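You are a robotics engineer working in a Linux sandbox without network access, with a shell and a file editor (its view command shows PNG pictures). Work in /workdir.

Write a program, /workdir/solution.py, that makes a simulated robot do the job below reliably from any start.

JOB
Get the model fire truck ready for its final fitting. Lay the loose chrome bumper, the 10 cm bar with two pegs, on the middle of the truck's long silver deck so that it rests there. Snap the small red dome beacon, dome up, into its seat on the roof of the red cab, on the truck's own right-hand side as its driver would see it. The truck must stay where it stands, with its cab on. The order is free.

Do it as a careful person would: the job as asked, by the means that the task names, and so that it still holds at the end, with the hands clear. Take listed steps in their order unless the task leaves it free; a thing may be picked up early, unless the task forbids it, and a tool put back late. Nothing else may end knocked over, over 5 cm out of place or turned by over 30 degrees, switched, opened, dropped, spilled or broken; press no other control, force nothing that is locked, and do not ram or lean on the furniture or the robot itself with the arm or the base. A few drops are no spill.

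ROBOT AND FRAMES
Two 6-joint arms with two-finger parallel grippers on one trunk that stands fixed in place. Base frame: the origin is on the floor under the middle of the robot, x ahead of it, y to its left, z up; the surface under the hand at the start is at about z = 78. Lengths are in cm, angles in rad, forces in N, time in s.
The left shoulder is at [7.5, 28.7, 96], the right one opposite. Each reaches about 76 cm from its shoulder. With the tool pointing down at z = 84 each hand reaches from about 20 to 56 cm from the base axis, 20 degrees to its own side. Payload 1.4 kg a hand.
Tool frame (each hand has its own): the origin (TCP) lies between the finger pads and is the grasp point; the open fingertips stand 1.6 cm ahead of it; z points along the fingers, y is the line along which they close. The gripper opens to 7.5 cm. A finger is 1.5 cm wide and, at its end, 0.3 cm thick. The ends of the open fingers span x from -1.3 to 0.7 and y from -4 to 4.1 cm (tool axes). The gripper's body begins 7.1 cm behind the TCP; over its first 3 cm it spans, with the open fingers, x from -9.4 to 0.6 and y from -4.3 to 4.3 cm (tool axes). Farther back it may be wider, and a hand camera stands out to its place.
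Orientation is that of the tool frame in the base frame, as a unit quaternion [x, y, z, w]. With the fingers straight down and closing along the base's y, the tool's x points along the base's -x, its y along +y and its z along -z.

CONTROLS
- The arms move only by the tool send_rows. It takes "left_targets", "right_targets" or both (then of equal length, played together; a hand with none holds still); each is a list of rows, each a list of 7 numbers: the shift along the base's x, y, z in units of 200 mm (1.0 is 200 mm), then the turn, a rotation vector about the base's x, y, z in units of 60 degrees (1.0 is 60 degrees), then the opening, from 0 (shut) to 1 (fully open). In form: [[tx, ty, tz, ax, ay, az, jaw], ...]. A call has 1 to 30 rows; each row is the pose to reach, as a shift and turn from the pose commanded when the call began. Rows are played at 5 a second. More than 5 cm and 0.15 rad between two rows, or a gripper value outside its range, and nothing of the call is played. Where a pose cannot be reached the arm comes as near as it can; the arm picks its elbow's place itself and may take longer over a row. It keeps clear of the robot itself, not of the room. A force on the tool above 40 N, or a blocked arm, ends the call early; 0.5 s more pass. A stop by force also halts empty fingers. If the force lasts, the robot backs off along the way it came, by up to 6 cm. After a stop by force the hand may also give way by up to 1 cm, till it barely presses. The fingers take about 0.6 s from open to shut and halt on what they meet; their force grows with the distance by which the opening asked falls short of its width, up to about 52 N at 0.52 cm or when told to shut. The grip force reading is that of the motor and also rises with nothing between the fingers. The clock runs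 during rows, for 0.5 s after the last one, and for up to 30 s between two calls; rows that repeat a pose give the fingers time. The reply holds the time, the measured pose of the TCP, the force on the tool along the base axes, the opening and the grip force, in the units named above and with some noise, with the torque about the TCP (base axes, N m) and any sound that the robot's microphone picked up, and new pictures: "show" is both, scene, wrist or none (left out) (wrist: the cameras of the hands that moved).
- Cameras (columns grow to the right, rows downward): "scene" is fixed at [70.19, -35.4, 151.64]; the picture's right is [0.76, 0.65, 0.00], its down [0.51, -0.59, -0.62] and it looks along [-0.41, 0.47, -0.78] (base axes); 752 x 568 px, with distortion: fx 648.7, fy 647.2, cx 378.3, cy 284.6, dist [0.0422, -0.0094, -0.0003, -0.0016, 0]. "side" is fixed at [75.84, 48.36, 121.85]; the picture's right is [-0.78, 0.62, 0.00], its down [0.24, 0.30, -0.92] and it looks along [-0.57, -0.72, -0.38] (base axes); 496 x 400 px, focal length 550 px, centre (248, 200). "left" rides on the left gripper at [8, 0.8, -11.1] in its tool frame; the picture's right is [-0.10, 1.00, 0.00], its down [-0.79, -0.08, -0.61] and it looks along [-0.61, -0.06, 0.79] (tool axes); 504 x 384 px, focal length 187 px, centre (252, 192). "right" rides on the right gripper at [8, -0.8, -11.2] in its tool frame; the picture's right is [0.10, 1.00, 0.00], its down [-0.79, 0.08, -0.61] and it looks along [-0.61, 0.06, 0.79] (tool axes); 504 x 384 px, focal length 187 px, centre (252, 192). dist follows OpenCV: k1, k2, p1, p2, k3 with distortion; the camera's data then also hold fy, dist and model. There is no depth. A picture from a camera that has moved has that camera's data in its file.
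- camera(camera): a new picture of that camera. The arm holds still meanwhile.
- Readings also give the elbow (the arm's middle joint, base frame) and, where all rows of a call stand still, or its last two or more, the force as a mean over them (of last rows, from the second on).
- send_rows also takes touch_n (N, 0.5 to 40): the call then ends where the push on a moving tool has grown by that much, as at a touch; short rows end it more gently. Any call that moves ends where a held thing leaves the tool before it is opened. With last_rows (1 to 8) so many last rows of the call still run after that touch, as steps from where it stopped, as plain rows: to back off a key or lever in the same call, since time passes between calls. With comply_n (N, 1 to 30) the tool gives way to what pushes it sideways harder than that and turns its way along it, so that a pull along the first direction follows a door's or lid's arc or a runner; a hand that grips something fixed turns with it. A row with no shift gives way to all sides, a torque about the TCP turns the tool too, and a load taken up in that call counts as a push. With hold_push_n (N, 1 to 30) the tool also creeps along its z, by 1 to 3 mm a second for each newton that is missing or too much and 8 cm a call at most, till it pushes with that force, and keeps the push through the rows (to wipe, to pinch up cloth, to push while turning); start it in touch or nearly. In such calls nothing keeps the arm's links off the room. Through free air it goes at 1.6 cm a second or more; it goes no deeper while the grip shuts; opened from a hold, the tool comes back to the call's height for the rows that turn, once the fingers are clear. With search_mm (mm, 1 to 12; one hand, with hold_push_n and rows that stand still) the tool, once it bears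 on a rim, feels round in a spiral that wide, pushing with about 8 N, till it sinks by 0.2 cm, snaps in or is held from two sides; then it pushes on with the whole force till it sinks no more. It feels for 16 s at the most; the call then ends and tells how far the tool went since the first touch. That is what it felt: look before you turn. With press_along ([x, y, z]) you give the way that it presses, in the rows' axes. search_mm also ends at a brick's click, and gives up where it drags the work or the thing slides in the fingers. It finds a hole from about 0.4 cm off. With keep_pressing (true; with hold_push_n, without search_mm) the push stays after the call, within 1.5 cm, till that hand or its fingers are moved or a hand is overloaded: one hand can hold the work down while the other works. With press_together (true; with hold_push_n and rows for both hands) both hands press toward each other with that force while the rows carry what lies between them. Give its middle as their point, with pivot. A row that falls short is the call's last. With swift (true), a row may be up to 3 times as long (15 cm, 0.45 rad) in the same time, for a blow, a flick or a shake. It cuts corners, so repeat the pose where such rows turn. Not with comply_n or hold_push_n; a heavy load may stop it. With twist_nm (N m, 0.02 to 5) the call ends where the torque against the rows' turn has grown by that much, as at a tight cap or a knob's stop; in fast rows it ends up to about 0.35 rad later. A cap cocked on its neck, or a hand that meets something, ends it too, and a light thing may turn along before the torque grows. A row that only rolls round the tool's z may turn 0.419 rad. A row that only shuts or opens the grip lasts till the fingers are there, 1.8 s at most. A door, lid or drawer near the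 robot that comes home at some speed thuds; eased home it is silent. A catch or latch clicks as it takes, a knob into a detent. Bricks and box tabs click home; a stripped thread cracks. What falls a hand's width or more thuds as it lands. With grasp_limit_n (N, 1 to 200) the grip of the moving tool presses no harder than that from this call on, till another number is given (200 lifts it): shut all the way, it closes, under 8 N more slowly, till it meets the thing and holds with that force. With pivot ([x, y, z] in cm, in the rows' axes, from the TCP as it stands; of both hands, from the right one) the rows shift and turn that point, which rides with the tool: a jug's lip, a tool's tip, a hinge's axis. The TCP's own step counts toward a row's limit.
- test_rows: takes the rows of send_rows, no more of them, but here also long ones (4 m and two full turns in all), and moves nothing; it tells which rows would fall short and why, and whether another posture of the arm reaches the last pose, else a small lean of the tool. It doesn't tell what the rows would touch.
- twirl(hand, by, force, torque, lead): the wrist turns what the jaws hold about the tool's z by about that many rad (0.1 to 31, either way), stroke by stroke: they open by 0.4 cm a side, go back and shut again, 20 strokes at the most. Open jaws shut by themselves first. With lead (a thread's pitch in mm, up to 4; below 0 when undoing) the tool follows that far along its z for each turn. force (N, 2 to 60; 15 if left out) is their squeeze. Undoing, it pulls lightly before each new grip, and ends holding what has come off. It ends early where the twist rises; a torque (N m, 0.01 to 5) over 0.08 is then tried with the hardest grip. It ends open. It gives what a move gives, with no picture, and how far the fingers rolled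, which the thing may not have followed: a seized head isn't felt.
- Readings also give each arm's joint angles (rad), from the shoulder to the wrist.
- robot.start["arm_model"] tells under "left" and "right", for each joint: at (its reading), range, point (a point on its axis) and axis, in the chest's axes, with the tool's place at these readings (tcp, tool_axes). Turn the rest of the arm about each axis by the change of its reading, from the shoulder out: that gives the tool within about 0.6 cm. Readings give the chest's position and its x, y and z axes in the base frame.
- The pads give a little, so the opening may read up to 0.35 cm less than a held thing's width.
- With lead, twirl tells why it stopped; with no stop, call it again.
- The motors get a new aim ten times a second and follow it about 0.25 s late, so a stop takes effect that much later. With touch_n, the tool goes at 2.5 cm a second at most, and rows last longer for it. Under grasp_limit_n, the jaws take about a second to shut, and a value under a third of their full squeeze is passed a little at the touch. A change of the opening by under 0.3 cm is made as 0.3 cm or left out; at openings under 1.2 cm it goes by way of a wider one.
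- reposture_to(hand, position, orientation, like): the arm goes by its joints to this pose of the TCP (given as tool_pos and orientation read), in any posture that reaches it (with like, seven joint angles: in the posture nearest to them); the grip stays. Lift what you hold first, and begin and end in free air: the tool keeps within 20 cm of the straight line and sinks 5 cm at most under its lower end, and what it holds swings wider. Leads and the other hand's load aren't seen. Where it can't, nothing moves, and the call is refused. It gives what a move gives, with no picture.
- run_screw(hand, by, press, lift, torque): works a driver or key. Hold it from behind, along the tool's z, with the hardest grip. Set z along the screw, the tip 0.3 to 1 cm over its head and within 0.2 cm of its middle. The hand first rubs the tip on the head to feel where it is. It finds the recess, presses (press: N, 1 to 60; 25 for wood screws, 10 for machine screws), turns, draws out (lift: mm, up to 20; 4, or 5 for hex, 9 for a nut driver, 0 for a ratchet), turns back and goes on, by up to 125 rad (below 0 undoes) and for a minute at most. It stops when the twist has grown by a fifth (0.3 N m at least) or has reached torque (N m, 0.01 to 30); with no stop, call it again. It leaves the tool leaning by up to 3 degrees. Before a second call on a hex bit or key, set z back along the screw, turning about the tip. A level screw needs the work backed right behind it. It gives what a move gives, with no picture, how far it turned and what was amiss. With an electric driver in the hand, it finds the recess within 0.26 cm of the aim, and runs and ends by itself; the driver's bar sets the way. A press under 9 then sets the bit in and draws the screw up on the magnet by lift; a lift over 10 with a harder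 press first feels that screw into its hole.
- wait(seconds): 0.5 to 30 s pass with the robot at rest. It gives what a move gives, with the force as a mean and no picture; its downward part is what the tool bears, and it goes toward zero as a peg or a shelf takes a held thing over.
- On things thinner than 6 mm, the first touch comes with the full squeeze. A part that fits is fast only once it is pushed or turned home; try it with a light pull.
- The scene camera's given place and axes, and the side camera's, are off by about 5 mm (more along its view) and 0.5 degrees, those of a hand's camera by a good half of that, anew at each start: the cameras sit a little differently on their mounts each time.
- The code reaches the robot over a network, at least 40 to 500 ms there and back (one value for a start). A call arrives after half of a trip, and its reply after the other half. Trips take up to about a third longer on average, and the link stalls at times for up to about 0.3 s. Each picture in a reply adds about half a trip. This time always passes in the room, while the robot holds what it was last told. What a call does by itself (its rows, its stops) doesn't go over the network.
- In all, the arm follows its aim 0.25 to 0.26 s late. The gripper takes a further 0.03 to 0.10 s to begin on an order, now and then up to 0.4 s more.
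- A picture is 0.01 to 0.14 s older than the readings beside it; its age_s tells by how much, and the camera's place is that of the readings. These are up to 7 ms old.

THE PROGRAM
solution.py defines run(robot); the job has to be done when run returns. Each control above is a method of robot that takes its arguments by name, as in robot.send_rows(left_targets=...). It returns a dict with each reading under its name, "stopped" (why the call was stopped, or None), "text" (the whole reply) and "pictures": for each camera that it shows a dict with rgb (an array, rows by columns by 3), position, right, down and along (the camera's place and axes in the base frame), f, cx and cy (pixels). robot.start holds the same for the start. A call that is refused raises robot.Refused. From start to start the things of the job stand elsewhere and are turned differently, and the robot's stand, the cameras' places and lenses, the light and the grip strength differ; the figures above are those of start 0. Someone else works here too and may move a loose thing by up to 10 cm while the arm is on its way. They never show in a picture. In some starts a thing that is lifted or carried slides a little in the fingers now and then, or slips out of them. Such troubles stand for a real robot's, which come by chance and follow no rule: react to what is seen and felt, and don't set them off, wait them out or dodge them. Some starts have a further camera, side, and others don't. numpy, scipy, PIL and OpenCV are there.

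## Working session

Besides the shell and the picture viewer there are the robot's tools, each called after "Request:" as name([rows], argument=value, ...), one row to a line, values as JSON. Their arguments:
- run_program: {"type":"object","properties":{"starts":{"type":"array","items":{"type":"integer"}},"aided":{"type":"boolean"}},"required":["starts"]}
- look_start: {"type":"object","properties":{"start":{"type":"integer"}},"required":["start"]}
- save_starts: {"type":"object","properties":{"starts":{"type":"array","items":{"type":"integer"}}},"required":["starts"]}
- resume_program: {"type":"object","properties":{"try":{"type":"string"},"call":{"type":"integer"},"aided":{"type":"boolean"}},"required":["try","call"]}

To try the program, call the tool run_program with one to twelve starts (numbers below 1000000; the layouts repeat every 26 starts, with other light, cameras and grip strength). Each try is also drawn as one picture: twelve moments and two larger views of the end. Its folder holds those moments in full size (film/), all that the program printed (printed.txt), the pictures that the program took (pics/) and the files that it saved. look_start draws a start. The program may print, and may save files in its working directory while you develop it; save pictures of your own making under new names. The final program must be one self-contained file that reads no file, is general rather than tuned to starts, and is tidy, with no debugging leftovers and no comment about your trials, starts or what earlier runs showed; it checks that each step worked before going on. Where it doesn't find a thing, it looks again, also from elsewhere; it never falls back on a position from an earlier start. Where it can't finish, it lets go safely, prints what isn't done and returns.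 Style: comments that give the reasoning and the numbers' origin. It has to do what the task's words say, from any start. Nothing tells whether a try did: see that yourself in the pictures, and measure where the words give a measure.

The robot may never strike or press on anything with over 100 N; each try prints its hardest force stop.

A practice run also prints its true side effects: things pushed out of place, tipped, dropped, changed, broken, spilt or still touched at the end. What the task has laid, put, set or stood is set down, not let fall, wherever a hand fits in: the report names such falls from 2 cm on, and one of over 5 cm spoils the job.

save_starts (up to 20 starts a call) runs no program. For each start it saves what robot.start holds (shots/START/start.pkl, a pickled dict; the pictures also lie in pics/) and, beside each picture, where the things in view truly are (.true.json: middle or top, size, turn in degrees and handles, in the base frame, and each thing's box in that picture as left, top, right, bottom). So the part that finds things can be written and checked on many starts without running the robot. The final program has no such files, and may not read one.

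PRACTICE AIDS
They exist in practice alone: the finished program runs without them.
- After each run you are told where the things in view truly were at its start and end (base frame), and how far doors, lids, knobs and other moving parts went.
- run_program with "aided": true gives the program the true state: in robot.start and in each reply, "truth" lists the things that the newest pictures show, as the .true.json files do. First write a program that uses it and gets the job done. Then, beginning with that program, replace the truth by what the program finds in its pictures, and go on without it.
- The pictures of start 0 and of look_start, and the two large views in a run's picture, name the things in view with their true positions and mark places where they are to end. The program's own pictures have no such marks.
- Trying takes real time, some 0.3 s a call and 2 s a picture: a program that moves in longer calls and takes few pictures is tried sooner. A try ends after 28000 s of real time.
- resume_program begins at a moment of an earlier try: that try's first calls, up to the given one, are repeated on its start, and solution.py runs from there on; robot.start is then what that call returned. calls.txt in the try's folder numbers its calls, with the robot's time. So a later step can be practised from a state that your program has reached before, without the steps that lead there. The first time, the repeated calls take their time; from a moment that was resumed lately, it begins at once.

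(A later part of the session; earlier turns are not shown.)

Request:
run_program(starts=[1067,1068,1069,1070,1071,1072,1073,1074,1075,1076], aided=false)

```text
start 1067: the program ran to its end; ended at 181 s after 102 calls; force stops 0; side effects: none; picture: runs/116_start1067/film.png
truly, at the start (base frame, cm): chrome bumper middle [56.3, -9.4, 79.2], turned 9.0 degrees; truck deck top [45.2, -8.8, 83.8], turned -90.0 degrees; truck cab middle [45.0, 9.8, 83.8], turned -90.0 degrees; front left wheel middle [40.8, 7.5, 80.1], turned to -0.0 degrees (shut 0.0, open 360.0); boom rest middle [45.0, 2.4, 85.1], turned -90.0 degrees; front right wheel middle [49.2, 7.5, 80.1], turned to -0.0 degrees (shut 0.0, open 360.0); model fire truck middle [44.9, -7.9, 82.1], turned -90.0 degrees; rear left wheel middle [41.5, -20.4, 80.1], turned to -0.0 degrees (shut 0.0, open 360.0); roof beacon middle [57.0, 7.0, 78.6], turned -90.0 degrees; rear right wheel middle [48.4, -20.4, 80.1], turned to -0.0 degrees (shut 0.0, open 360.0); wax tin middle [65.5, -48.0, 78.7], turned -90.0 degrees
truly, at the end (base frame, cm): chrome bumper middle [45.6, -8.7, 85.0], turned 178.0 degrees; truck deck top [45.2, -9.0, 83.8], turned -90.0 degrees; truck cab middle [44.8, 9.6, 83.8], turned -89.0 degrees; rear left wheel middle [41.6, -20.6, 80.1], turned to 5.7 degrees (shut 0.0, open 360.0); rear right wheel middle [48.5, -20.6, 80.1], turned to 5.6 degrees (shut 0.0, open 360.0); roof beacon middle [47.4, 10.1, 87.7], turned -67.0 degrees; front left wheel middle [40.8, 7.3, 80.1], turned to 5.6 degrees (shut 0.0, open 360.0); boom rest middle [45.0, 2.2, 85.1], turned -90.0 degrees; front right wheel middle [49.2, 7.3, 80.1], turned to 5.5 degrees (shut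 0.0, open 360.0); model fire truck middle [44.9, -8.1, 82.1], turned -90.0 degrees
truly, parts that move: front left wheel turns from 0 (shut) to 360 (open) degrees: -0 at the start, -0 to 5.6 on the way, 5.6 at the end; front right wheel turns from 0 (shut) to 360 (open) degrees: -0 at the start, -0 to 5.5 on the way, 5.5 at the end; rear left wheel turns from 0 (shut) to 360 (open) degrees: -0 at the start, -0 to 5.7 on the way, 5.7 at the end; rear right wheel turns from 0 (shut) to 360 (open) degrees: -0 at the start, -0 to 5.6 on the way, 5.6 at the end

start 1068: the program ran to its end; ended at 195 s after 119 calls; force stops 0; side effects: none; picture: runs/116_start1068/film.png
truly, at the start (base frame, cm): chrome bumper middle [52.1, -7.6, 79.4], turned 147.0 degrees; truck deck top [40.2, -8.8, 83.8], turned -90.0 degrees; truck cab middle [40.0, 9.8, 83.8], turned -90.0 degrees; front left wheel middle [35.8, 7.5, 80.1], turned to -0.0 degrees (shut 0.0, open 360.0); boom rest middle [40.0, 2.3, 85.1], turned -90.0 degrees; model fire truck middle [39.9, -7.9, 82.1], turned -90.0 degrees; rear left wheel middle [36.5, -20.4, 80.1], turned to -0.0 degrees (shut 0.0, open 360.0); front right wheel middle [44.2, 7.5, 80.1], turned to -0.0 degrees (shut 0.0, open 360.0); rear right wheel middle [43.4, -20.4, 80.1], turned to -0.0 degrees (shut 0.0, open 360.0); roof beacon middle [52.0, 7.0, 78.6], turned -90.0 degrees
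truly, at the end (base frame, cm): chrome bumper middle [40.4, -9.2, 85.0], turned 180.0 degrees; truck deck top [40.2, -9.0, 83.8], turned -90.0 degrees; truck cab middle [39.9, 9.6, 83.8], turned -89.0 degrees; rear left wheel middle [36.5, -20.6, 80.1], turned to 5.6 degrees (shut 0.0, open 360.0); rear right wheel middle [43.4, -20.6, 80.1], turned to 5.6 degrees (shut 0.0, open 360.0); roof beacon middle [42.5, 10.0, 87.7], turned -66.0 degrees; front left wheel middle [35.8, 7.3, 80.1], turned to 5.6 degrees (shut 0.0, open 360.0); model fire truck middle [39.9, -8.1, 82.1], turned -90.0 degrees; front right wheel middle [44.2, 7.3, 80.1], turned to 5.6 degrees (shut 0.0, open 360.0); boom rest middle [40.0, 2.1, 85.1], turned -90.0 degrees; clothes peg leg middle [57.1, 59.0, 79.0], turned to -0.0 degrees (shut 0.0, open 14.0)
truly, parts that move: front left wheel turns from 0 (shut) to 360 (open) degrees: -0 at the start, -0 to 5.7 on the way, 5.6 at the end; rear left wheel turns from 0 (shut) to 360 (open) degrees: -0 at the start, -0 to 5.7 on the way, 5.6 at the end; front right wheel turns from 0 (shut) to 360 (open) degrees: -0 at the start, -0 to 5.7 on the way, 5.6 at the end; rear right wheel turns from 0 (shut) to 360 (open) degrees: -0 at the start, -0 to 5.7 on the way, 5.6 at the end; clothes peg leg turns from 0 (shut) to 14 (open) degrees: -0 at the start, -0 to -0 on the way, -0 at the end; magnifier head turns from -15 (shut) to 60 (open) degrees: -0 at the start, -0 to -0 on the way, -0 at the end

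start 1069: the program ran to its end; ended at 249 s after 168 calls; force stops 0; side effects: none; picture: runs/116_start1069/film.png
truly, at the start (base frame, cm): chrome bumper middle [51.8, -5.8, 79.4], turned -123.0 degrees; truck deck top [40.2, -8.8, 83.8], turned -90.0 degrees; truck cab middle [40.0, 9.8, 83.8], turned -90.0 degrees; front left wheel middle [35.8, 7.5, 80.1], turned to -0.0 degrees (shut 0.0, open 360.0); boom rest middle [40.0, 2.3, 85.1], turned -90.0 degrees; front right wheel middle [44.2, 7.5, 80.1], turned to -0.0 degrees (shut 0.0, open 360.0); model fire truck middle [39.9, -7.9, 82.1], turned -90.0 degrees; rear left wheel middle [36.5, -20.4, 80.1], turned to -0.0 degrees (shut 0.0, open 360.0); roof beacon middle [52.0, 7.0, 78.6], turned -90.0 degrees; rear right wheel middle [43.4, -20.4, 80.1], turned to -0.0 degrees (shut 0.0, open 360.0)
truly, at the end (base frame, cm): chrome bumper middle [40.3, -9.1, 85.0], turned 178.0 degrees; truck deck top [40.2, -9.0, 83.8], turned -90.0 degrees; truck cab middle [39.8, 9.6, 83.8], turned -89.0 degrees; rear left wheel middle [36.6, -20.6, 80.1], turned to 5.6 degrees (shut 0.0, open 360.0); rear right wheel middle [43.5, -20.6, 80.1], turned to 5.6 degrees (shut 0.0, open 360.0); roof beacon middle [42.4, 10.0, 87.7], turned -67.0 degrees; front left wheel middle [35.8, 7.3, 80.1], turned to 5.6 degrees (shut 0.0, open 360.0); model fire truck middle [39.9, -8.1, 82.1], turned -90.0 degrees; front right wheel middle [44.2, 7.3, 80.1], turned to 5.6 degrees (shut 0.0, open 360.0); boom rest middle [40.0, 2.1, 85.1], turned -90.0 degrees; wax tin middle [60.5, -48.0, 78.7], turned -90.0 degrees
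truly, parts that move: front left wheel turns from 0 (shut) to 360 (open) degrees: -0 at the start, -0 to 5.6 on the way, 5.6 at the end; front right wheel turns from 0 (shut) to 360 (open) degrees: -0 at the start, -0 to 5.6 on the way, 5.6 at the end; rear left wheel turns from 0 (shut) to 360 (open) degrees: -0 at the start, -0 to 5.6 on the way, 5.6 at the end; rear right wheel turns from 0 (shut) to 360 (open) degrees: -0 at the start, -0 to 5.6 on the way, 5.6 at the end; clothes peg leg turns from 0 (shut) to 14 (open) degrees: -0 at the start, -0 to -0 on the way, -0 at the end; magnifier head turns from -15 (shut) to 60 (open) degrees: -0 at the start, -0 to -0 on the way, -0 at the end

start 1070: the program ran to its end; ended at 540 s after 436 calls; force stops 0; side effects: none; picture: runs/116_start1070/film.png
truly, at the start (base frame, cm): chrome bumper middle [55.8, -24.8, 79.2], turned 24.0 degrees; truck deck top [45.2, -8.8, 83.8], turned -90.0 degrees; truck cab middle [45.0, 9.8, 83.8], turned -90.0 degrees; front left wheel middle [40.8, 7.5, 80.1], turned to -0.0 degrees (shut 0.0, open 360.0); boom rest middle [45.0, 2.3, 85.1], turned -90.0 degrees; model fire truck middle [44.9, -7.9, 82.1], turned -90.0 degrees; front right wheel middle [49.2, 7.5, 80.1], turned to -0.0 degrees (shut 0.0, open 360.0); roof beacon middle [57.0, 7.0, 78.6], turned -90.0 degrees; rear left wheel middle [41.5, -20.4, 80.1], turned to -0.0 degrees (shut 0.0, open 360.0); rear right wheel middle [48.4, -20.4, 80.1], turned to -0.0 degrees (shut 0.0, open 360.0); wax tin middle [65.5, -48.0, 78.7], turned -90.0 degrees
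truly, at the end (base frame, cm): chrome bumper middle [45.3, -8.5, 85.0], turned 1.0 degrees; truck deck top [45.2, -8.6, 83.8], turned -90.0 degrees; truck cab middle [45.0, 10.1, 83.8], turned -90.0 degrees; rear left wheel middle [41.6, -20.2, 80.1], turned to -5.7 degrees (shut 0.0, open 360.0); roof beacon middle [47.6, 10.5, 87.7], turned -74.0 degrees; rear right wheel middle [48.5, -20.2, 80.1], turned to -5.6 degrees (shut 0.0, open 360.0); front left wheel middle [40.8, 7.7, 80.1], turned to -5.5 degrees (shut 0.0, open 360.0); boom rest middle [45.0, 2.5, 85.1], turned -90.0 degrees; front right wheel middle [49.2, 7.7, 80.1], turned to -5.6 degrees (shut 0.0, open 360.0)
truly, parts that move: front left wheel turns from 0 (shut) to 360 (open) degrees: -0 at the start, -5.6 to 0.9 on the way, -5.5 at the end; front right wheel turns from 0 (shut) to 360 (open) degrees: -0 at the start, -5.7 to 0.9 on the way, -5.6 at the end; rear left wheel turns from 0 (shut) to 360 (open) degrees: -0 at the start, -5.8 to 0.9 on the way, -5.7 at the end; rear right wheel turns from 0 (shut) to 360 (open) degrees: -0 at the start, -5.7 to 0.9 on the way, -5.6 at the end; magnifier head turns from -15 (shut) to 60 (open) degrees: -0 at the start, -0 to -0 on the way, -0 at the end; boom turns from 0 (shut) to 45 (open) degrees: 0 at the start, 0 to 0 on the way, 0 at the end

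start 1071: the program ran to its end; ended at 211 s after 114 calls; force stops 0; side effects: none; picture: runs/116_start1071/film.png
truly, at the start (base frame, cm): chrome bumper middle [51.8, -8.2, 79.4], turned 76.0 degrees; truck deck top [40.2, -3.8, 83.8], turned -90.0 degrees; truck cab middle [40.0, 14.8, 83.8], turned -90.0 degrees; front left wheel middle [35.8, 12.5, 80.1], turned to -0.0 degrees (shut 0.0, open 360.0); boom rest middle [40.0, 7.3, 85.1], turned -90.0 degrees; front right wheel middle [44.2, 12.5, 80.1], turned to -0.0 degrees (shut 0.0, open 360.0); model fire truck middle [39.9, -2.9, 82.1], turned -90.0 degrees; roof beacon middle [52.0, 12.0, 78.6], turned -90.0 degrees; rear left wheel middle [36.5, -15.4, 80.1], turned to -0.0 degrees (shut 0.0, open 360.0); rear right wheel middle [43.4, -15.4, 80.1], turned to -0.0 degrees (shut 0.0, open 360.0); wax tin middle [60.5, -43.0, 78.7], turned -90.0 degrees; dusting brush middle [55.7, -63.4, 78.5], turned -89.0 degrees; cement brush middle [59.5, -61.1, 78.3], turned -92.0 degrees
truly, at the end (base frame, cm): chrome bumper middle [40.2, -4.2, 85.0], turned -180.0 degrees; truck deck top [40.2, -4.0, 83.8], turned -90.0 degrees; truck cab middle [39.9, 14.7, 83.8], turned -89.0 degrees; rear left wheel middle [36.5, -15.6, 80.1], turned to 5.6 degrees (shut 0.0, open 360.0); roof beacon middle [42.5, 15.1, 87.7], turned -67.0 degrees; rear right wheel middle [43.4, -15.6, 80.1], turned to 5.6 degrees (shut 0.0, open 360.0); front left wheel middle [35.8, 12.3, 80.1], turned to 5.6 degrees (shut 0.0, open 360.0); boom rest middle [40.0, 7.1, 85.1], turned -90.0 degrees; front right wheel middle [44.2, 12.3, 80.1], turned to 5.6 degrees (shut 0.0, open 360.0); wax tin middle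 [60.5, -43.0, 78.7], turned -90.0 degrees
truly, parts that move: front left wheel turns from 0 (shut) to 360 (open) degrees: -0 at the start, -0 to 5.6 on the way, 5.6 at the end; front right wheel turns from 0 (shut) to 360 (open) degrees: -0 at the start, -0 to 5.6 on the way, 5.6 at the end; rear left wheel turns from 0 (shut) to 360 (open) degrees: -0 at the start, -0 to 5.6 on the way, 5.6 at the end; rear right wheel turns from 0 (shut) to 360 (open) degrees: -0 at the start, -0 to 5.6 on the way, 5.6 at the end; magnifier head turns from -15 (shut) to 60 (open) degrees: -0 at the start, -0 to -0 on the way, -0 at the end

start 1072: the program ran to its end; ended at 301 s after 178 calls; force stops 0; side effects: none; picture: runs/116_start1072/film.png
truly, at the start (base frame, cm): chrome bumper middle [58.6, -26.6, 79.3], turned -3.0 degrees; truck deck top [45.2, -8.8, 83.8], turned -90.0 degrees; truck cab middle [45.0, 9.8, 83.8], turned -90.0 degrees; front left wheel middle [40.8, 7.5, 80.1], turned to -0.0 degrees (shut 0.0, open 360.0); boom rest middle [45.0, 2.3, 85.1], turned -90.0 degrees; model fire truck middle [44.9, -7.9, 82.1], turned -90.0 degrees; front right wheel middle [49.2, 7.5, 80.1], turned to -0.0 degrees (shut 0.0, open 360.0); rear left wheel middle [41.5, -20.4, 80.1], turned to -0.0 degrees (shut 0.0, open 360.0); roof beacon middle [57.0, 7.0, 78.6], turned -90.0 degrees; rear right wheel middle [48.4, -20.4, 80.1], turned to -0.0 degrees (shut 0.0, open 360.0); wax tin middle [65.5, -48.0, 78.7], turned -90.0 degrees
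truly, at the end (base frame, cm): chrome bumper middle [45.7, -8.9, 85.0], turned -180.0 degrees; truck deck top [45.2, -9.3, 83.8], turned -90.0 degrees; truck cab middle [44.9, 9.4, 83.8], turned -88.0 degrees; rear left wheel middle [41.6, -20.9, 80.1], turned to 12.9 degrees (shut 0.0, open 360.0); rear right wheel middle [48.5, -20.9, 80.1], turned to 12.8 degrees (shut 0.0, open 360.0); roof beacon middle [47.5, 9.8, 87.7], turned -67.0 degrees; front left wheel middle [40.8, 7.0, 80.1], turned to 12.9 degrees (shut 0.0, open 360.0); front right wheel middle [49.2, 7.0, 80.1], turned to 12.7 degrees (shut 0.0, open 360.0); boom rest middle [45.0, 1.9, 85.1], turned -90.0 degrees; model fire truck middle [44.9, -8.4, 82.1], turned -90.0 degrees
truly, parts that move: front left wheel turns from 0 (shut) to 360 (open) degrees: -0 at the start, -0 to 12.9 on the way, 12.9 at the end; front right wheel turns from 0 (shut) to 360 (open) degrees: -0 at the start, -0 to 12.7 on the way, 12.7 at the end; rear left wheel turns from 0 (shut) to 360 (open) degrees: -0 at the start, -0 to 12.9 on the way, 12.9 at the end; rear right wheel turns from 0 (shut) to 360 (open) degrees: -0 at the start, -0 to 12.8 on the way, 12.8 at the end

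start 1073: the program ran to its end; ended at 204 s after 112 calls; force stops 0; side effects: none; picture: runs/116_start1073/film.png
truly, at the start (base frame, cm): chrome bumper middle [56.9, 0.3, 79.4], turned -93.0 degrees; truck deck top [45.2, -3.8, 83.8], turned -90.0 degrees; truck cab middle [45.0, 14.8, 83.8], turned -90.0 degrees; front left wheel middle [40.8, 12.5, 80.1], turned to -0.0 degrees (shut 0.0, open 360.0); boom rest middle [45.0, 7.3, 85.1], turned -90.0 degrees; front right wheel middle [49.2, 12.5, 80.1], turned to -0.0 degrees (shut 0.0, open 360.0); model fire truck middle [44.9, -2.9, 82.1], turned -90.0 degrees; roof beacon middle [57.0, 12.0, 78.6], turned -90.0 degrees; rear left wheel middle [41.5, -15.4, 80.1], turned to -0.0 degrees (shut 0.0, open 360.0); rear right wheel middle [48.4, -15.4, 80.1], turned to -0.0 degrees (shut 0.0, open 360.0); wax tin middle [65.5, -43.0, 78.7], turned -90.0 degrees
truly, at the end (base frame, cm): chrome bumper middle [46.3, -3.9, 85.0], turned -177.0 degrees; truck deck top [45.2, -4.0, 83.8], turned -90.0 degrees; truck cab middle [44.9, 14.4, 83.8], turned -89.0 degrees; rear left wheel middle [41.6, -15.6, 80.1], turned to 5.6 degrees (shut 0.0, open 360.0); roof beacon middle [47.5, 14.9, 87.7], turned -72.0 degrees; front left wheel middle [40.8, 12.3, 80.1], turned to 5.6 degrees (shut 0.0, open 360.0); rear right wheel middle [48.5, -15.6, 80.1], turned to 5.6 degrees (shut 0.0, open 360.0); boom rest middle [45.0, 7.1, 85.1], turned -90.0 degrees; front right wheel middle [49.2, 12.3, 80.1], turned to 5.6 degrees (shut 0.0, open 360.0)
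truly, parts that move: front left wheel turns from 0 (shut) to 360 (open) degrees: -0 at the start, -0 to 5.9 on the way, 5.6 at the end; front right wheel turns from 0 (shut) to 360 (open) degrees: -0 at the start, -0 to 5.8 on the way, 5.6 at the end; rear left wheel turns from 0 (shut) to 360 (open) degrees: -0 at the start, -0 to 5.6 on the way, 5.6 at the end; rear right wheel turns from 0 (shut) to 360 (open) degrees: -0 at the start, -0 to 5.9 on the way, 5.6 at the end; magnifier head turns from -15 (shut) to 60 (open) degrees: -0 at the start, -0 to -0 on the way, -0 at the end

start 1074: the program ran to its end; ended at 166 s after 92 calls; force stops 0; side effects: none; picture: runs/116_start1074/film.png
truly, at the start (base frame, cm): chrome bumper middle [57.3, -5.2, 79.2], turned -8.0 degrees; truck deck top [45.2, -8.8, 83.8], turned -90.0 degrees; truck cab middle [45.0, 9.8, 83.8], turned -90.0 degrees; front left wheel middle [40.8, 7.5, 80.1], turned to -0.0 degrees (shut 0.0, open 360.0); boom rest middle [45.0, 2.3, 85.1], turned -90.0 degrees; front right wheel middle [49.2, 7.5, 80.1], turned to -0.0 degrees (shut 0.0, open 360.0); model fire truck middle [44.9, -7.9, 82.1], turned -90.0 degrees; rear left wheel middle [41.5, -20.4, 80.1], turned to -0.0 degrees (shut 0.0, open 360.0); rear right wheel middle [48.4, -20.4, 80.1], turned to -0.0 degrees (shut 0.0, open 360.0); roof beacon middle [57.0, 7.0, 78.6], turned -90.0 degrees
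truly, at the end (base frame, cm): chrome bumper middle [45.5, -9.5, 85.0], turned 1.0 degrees; truck deck top [45.2, -9.0, 83.8], turned -90.0 degrees; truck cab middle [44.8, 9.7, 83.8], turned -89.0 degrees; rear left wheel middle [41.5, -20.6, 80.1], turned to 5.6 degrees (shut 0.0, open 360.0); rear right wheel middle [48.4, -20.6, 80.1], turned to 5.6 degrees (shut 0.0, open 360.0); roof beacon middle [47.4, 10.1, 87.7], turned -66.0 degrees; front left wheel middle [40.8, 7.3, 80.1], turned to 5.6 degrees (shut 0.0, open 360.0); model fire truck middle [44.9, -8.1, 82.1], turned -90.0 degrees; boom rest middle [45.0, 2.1, 85.1], turned -90.0 degrees; front right wheel middle [49.2, 7.3, 80.1], turned to 5.6 degrees (shut 0.0, open 360.0)
truly, parts that move: front left wheel turns from 0 (shut) to 360 (open) degrees: -0 at the start, -0 to 5.6 on the way, 5.6 at the end; front right wheel turns from 0 (shut) to 360 (open) degrees: -0 at the start, -0 to 5.6 on the way, 5.6 at the end; rear left wheel turns from 0 (shut) to 360 (open) degrees: -0 at the start, -0 to 5.6 on the way, 5.6 at the end; rear right wheel turns from 0 (shut) to 360 (open) degrees: -0 at the start, -0 to 5.6 on the way, 5.6 at the end; magnifier head turns from -15 (shut) to 60 (open) degrees: -0 at the start, -0 to -0 on the way, -0 at the end

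start 1075: the program ran to its end; ended at 392 s after 314 calls; force stops 0; side effects: none; picture: runs/116_start1075/film.png
truly, at the start (base frame, cm): chrome bumper middle [52.1, -12.0, 79.4], turned 139.0 degrees; truck deck top [40.2, -3.8, 83.8], turned -90.0 degrees; truck cab middle [40.0, 14.8, 83.8], turned -90.0 degrees; boom rest middle [40.0, 7.3, 85.1], turned -90.0 degrees; front left wheel middle [35.8, 12.5, 80.1], turned to -0.0 degrees (shut 0.0, open 360.0); front right wheel middle [44.2, 12.5, 80.1], turned to -0.0 degrees (shut 0.0, open 360.0); model fire truck middle [39.9, -2.9, 82.1], turned -90.0 degrees; roof beacon middle [52.0, 12.0, 78.6], turned -90.0 degrees; rear left wheel middle [36.5, -15.4, 80.1], turned to -0.0 degrees (shut 0.0, open 360.0); rear right wheel middle [43.4, -15.4, 80.1], turned to -0.0 degrees (shut 0.0, open 360.0); wax tin middle [60.5, -43.0, 78.7], turned -90.0 degrees; dusting brush middle [55.7, -63.4, 78.5], turned -89.0 degrees; wide paint brush middle [63.0, -61.2, 78.4], turned -86.0 degrees
truly, at the end (base frame, cm): chrome bumper middle [40.3, -3.7, 85.0], turned -177.0 degrees; truck deck top [40.2, -4.0, 83.8], turned -90.0 degrees; truck cab middle [39.8, 14.6, 83.8], turned -89.0 degrees; roof beacon middle [42.4, 15.1, 87.7], turned -74.0 degrees; rear left wheel middle [36.6, -15.6, 80.1], turned to 5.6 degrees (shut 0.0, open 360.0); front left wheel middle [35.8, 12.3, 80.1], turned to 5.6 degrees (shut 0.0, open 360.0); rear right wheel middle [43.5, -15.6, 80.1], turned to 5.6 degrees (shut 0.0, open 360.0); boom rest middle [40.0, 7.1, 85.1], turned -90.0 degrees; front right wheel middle [44.2, 12.3, 80.1], turned to 5.6 degrees (shut 0.0, open 360.0); wax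 tin middle [60.5, -43.0, 78.7], turned -90.0 degrees
truly, parts that move: front left wheel turns from 0 (shut) to 360 (open) degrees: -0 at the start, -0 to 5.6 on the way, 5.6 at the end; front right wheel turns from 0 (shut) to 360 (open) degrees: -0 at the start, -0 to 5.6 on the way, 5.6 at the end; rear left wheel turns from 0 (shut) to 360 (open) degrees: -0 at the start, -0 to 5.6 on the way, 5.6 at the end; rear right wheel turns from 0 (shut) to 360 (open) degrees: -0 at the start, -0 to 5.6 on the way, 5.6 at the end; boom turns from 0 (shut) to 45 (open) degrees: 0 at the start, 0 to 0 on the way, 0 at the end; boom extension slides from 0 (shut) to 150 (open) mm: 0 at the start, 0 to 0 on the way, 0 at the end

start 1076: the program ran to its end; ended at 209 s after 129 calls; force stops 0; side effects: none; picture: runs/116_start1076/film.png
truly, at the start (base frame, cm): chrome bumper middle [57.3, -10.0, 79.3], turned 146.0 degrees; truck deck top [45.2, -8.8, 83.8], turned -90.0 degrees; truck cab middle [45.0, 9.8, 83.8], turned -90.0 degrees; front left wheel middle [40.8, 7.5, 80.1], turned to -0.0 degrees (shut 0.0, open 360.0); boom rest middle [45.0, 2.3, 85.1], turned -90.0 degrees; rear left wheel middle [41.5, -20.4, 80.1], turned to -0.0 degrees (shut 0.0, open 360.0); model fire truck middle [44.9, -7.9, 82.1], turned -90.0 degrees; roof beacon middle [57.0, 7.0, 78.6], turned -90.0 degrees
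truly, at the end (base frame, cm): chrome bumper middle [45.5, -9.3, 85.0], turned 180.0 degrees; truck deck top [45.2, -9.0, 83.8], turned -90.0 degrees; truck cab middle [44.8, 9.5, 83.8], turned -89.0 degrees; rear left wheel middle [41.5, -20.6, 80.1], turned to 5.6 degrees (shut 0.0, open 360.0); roof beacon middle [47.4, 9.9, 87.7], turned -71.0 degrees; front left wheel middle [40.8, 7.3, 80.1], turned to 5.6 degrees (shut 0.0, open 360.0); model fire truck middle [44.9, -8.1, 82.1], turned -90.0 degrees
truly, parts that move: front left wheel turns from 0 (shut) to 360 (open) degrees: -0 at the start, -0 to 5.6 on the way, 5.6 at the end; rear left wheel turns from 0 (shut) to 360 (open) degrees: -0 at the start, -0 to 5.6 on the way, 5.6 at the end; front right wheel turns from 0 (shut) to 360 (open) degrees: 5.6 at the start, 5.3 to 5.6 on the way, 5.6 at the end; boom turns from 0 (shut) to 45 (open) degrees: 0 at the start, 0 to 0 on the way, 0 at the end
```

View /workdir/runs/116_start1073/film.png

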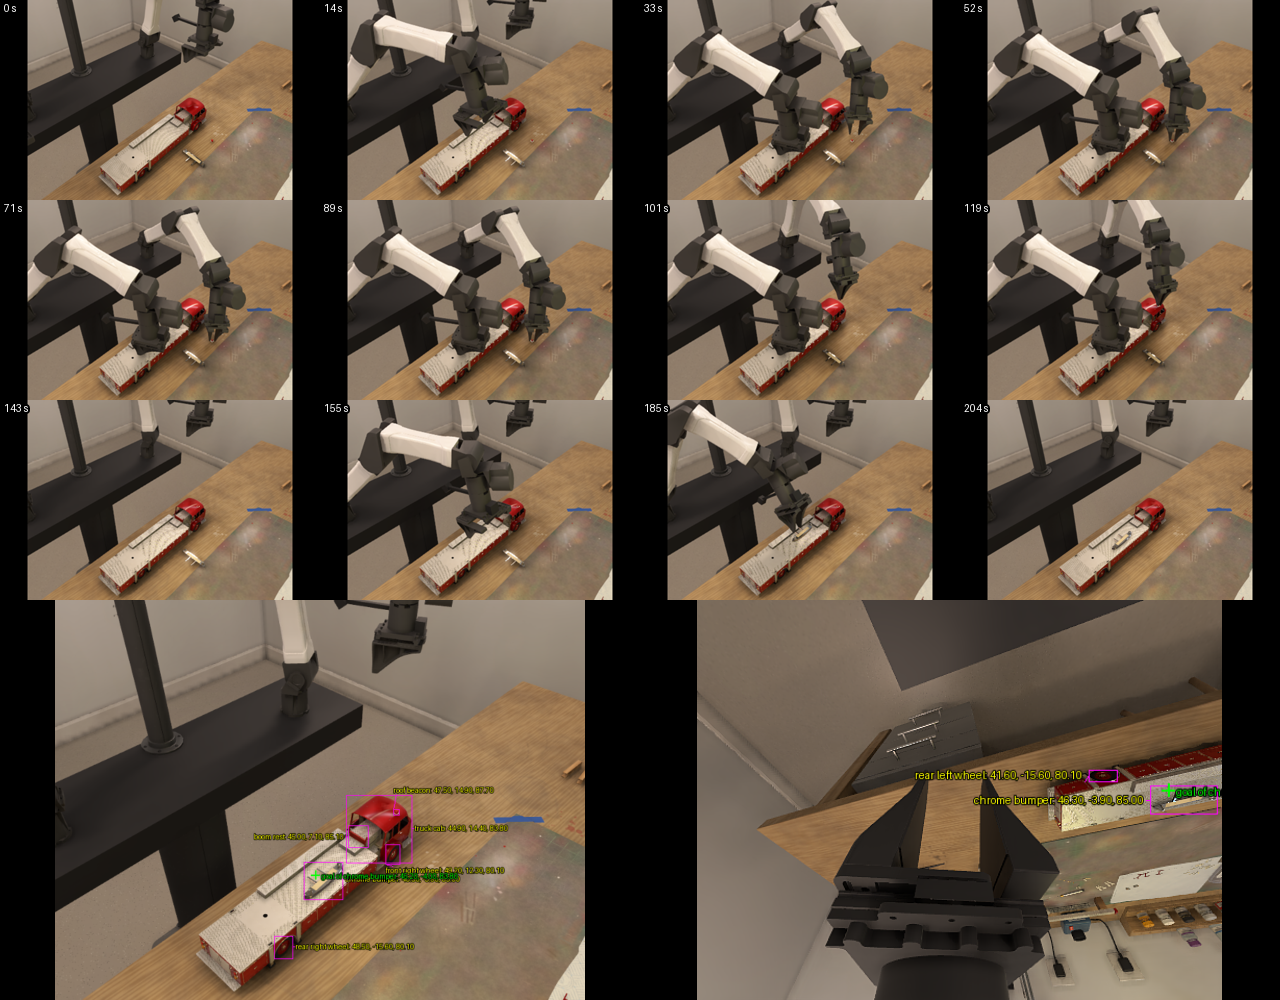

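```bash
cd /workdir; cmp solution.py runs/116_start1076/solution.py && echo "same as tested"; grep -nE "^import|^from" solution.py; cat runs/116_start*/printed.txt | wc -c
```

```text
same as tested
11:import collections
12:import copy
13:import itertools
14:import re
16:import cv2
17:import numpy as np
18:from scipy.spatial.transform import Rotation
0
```

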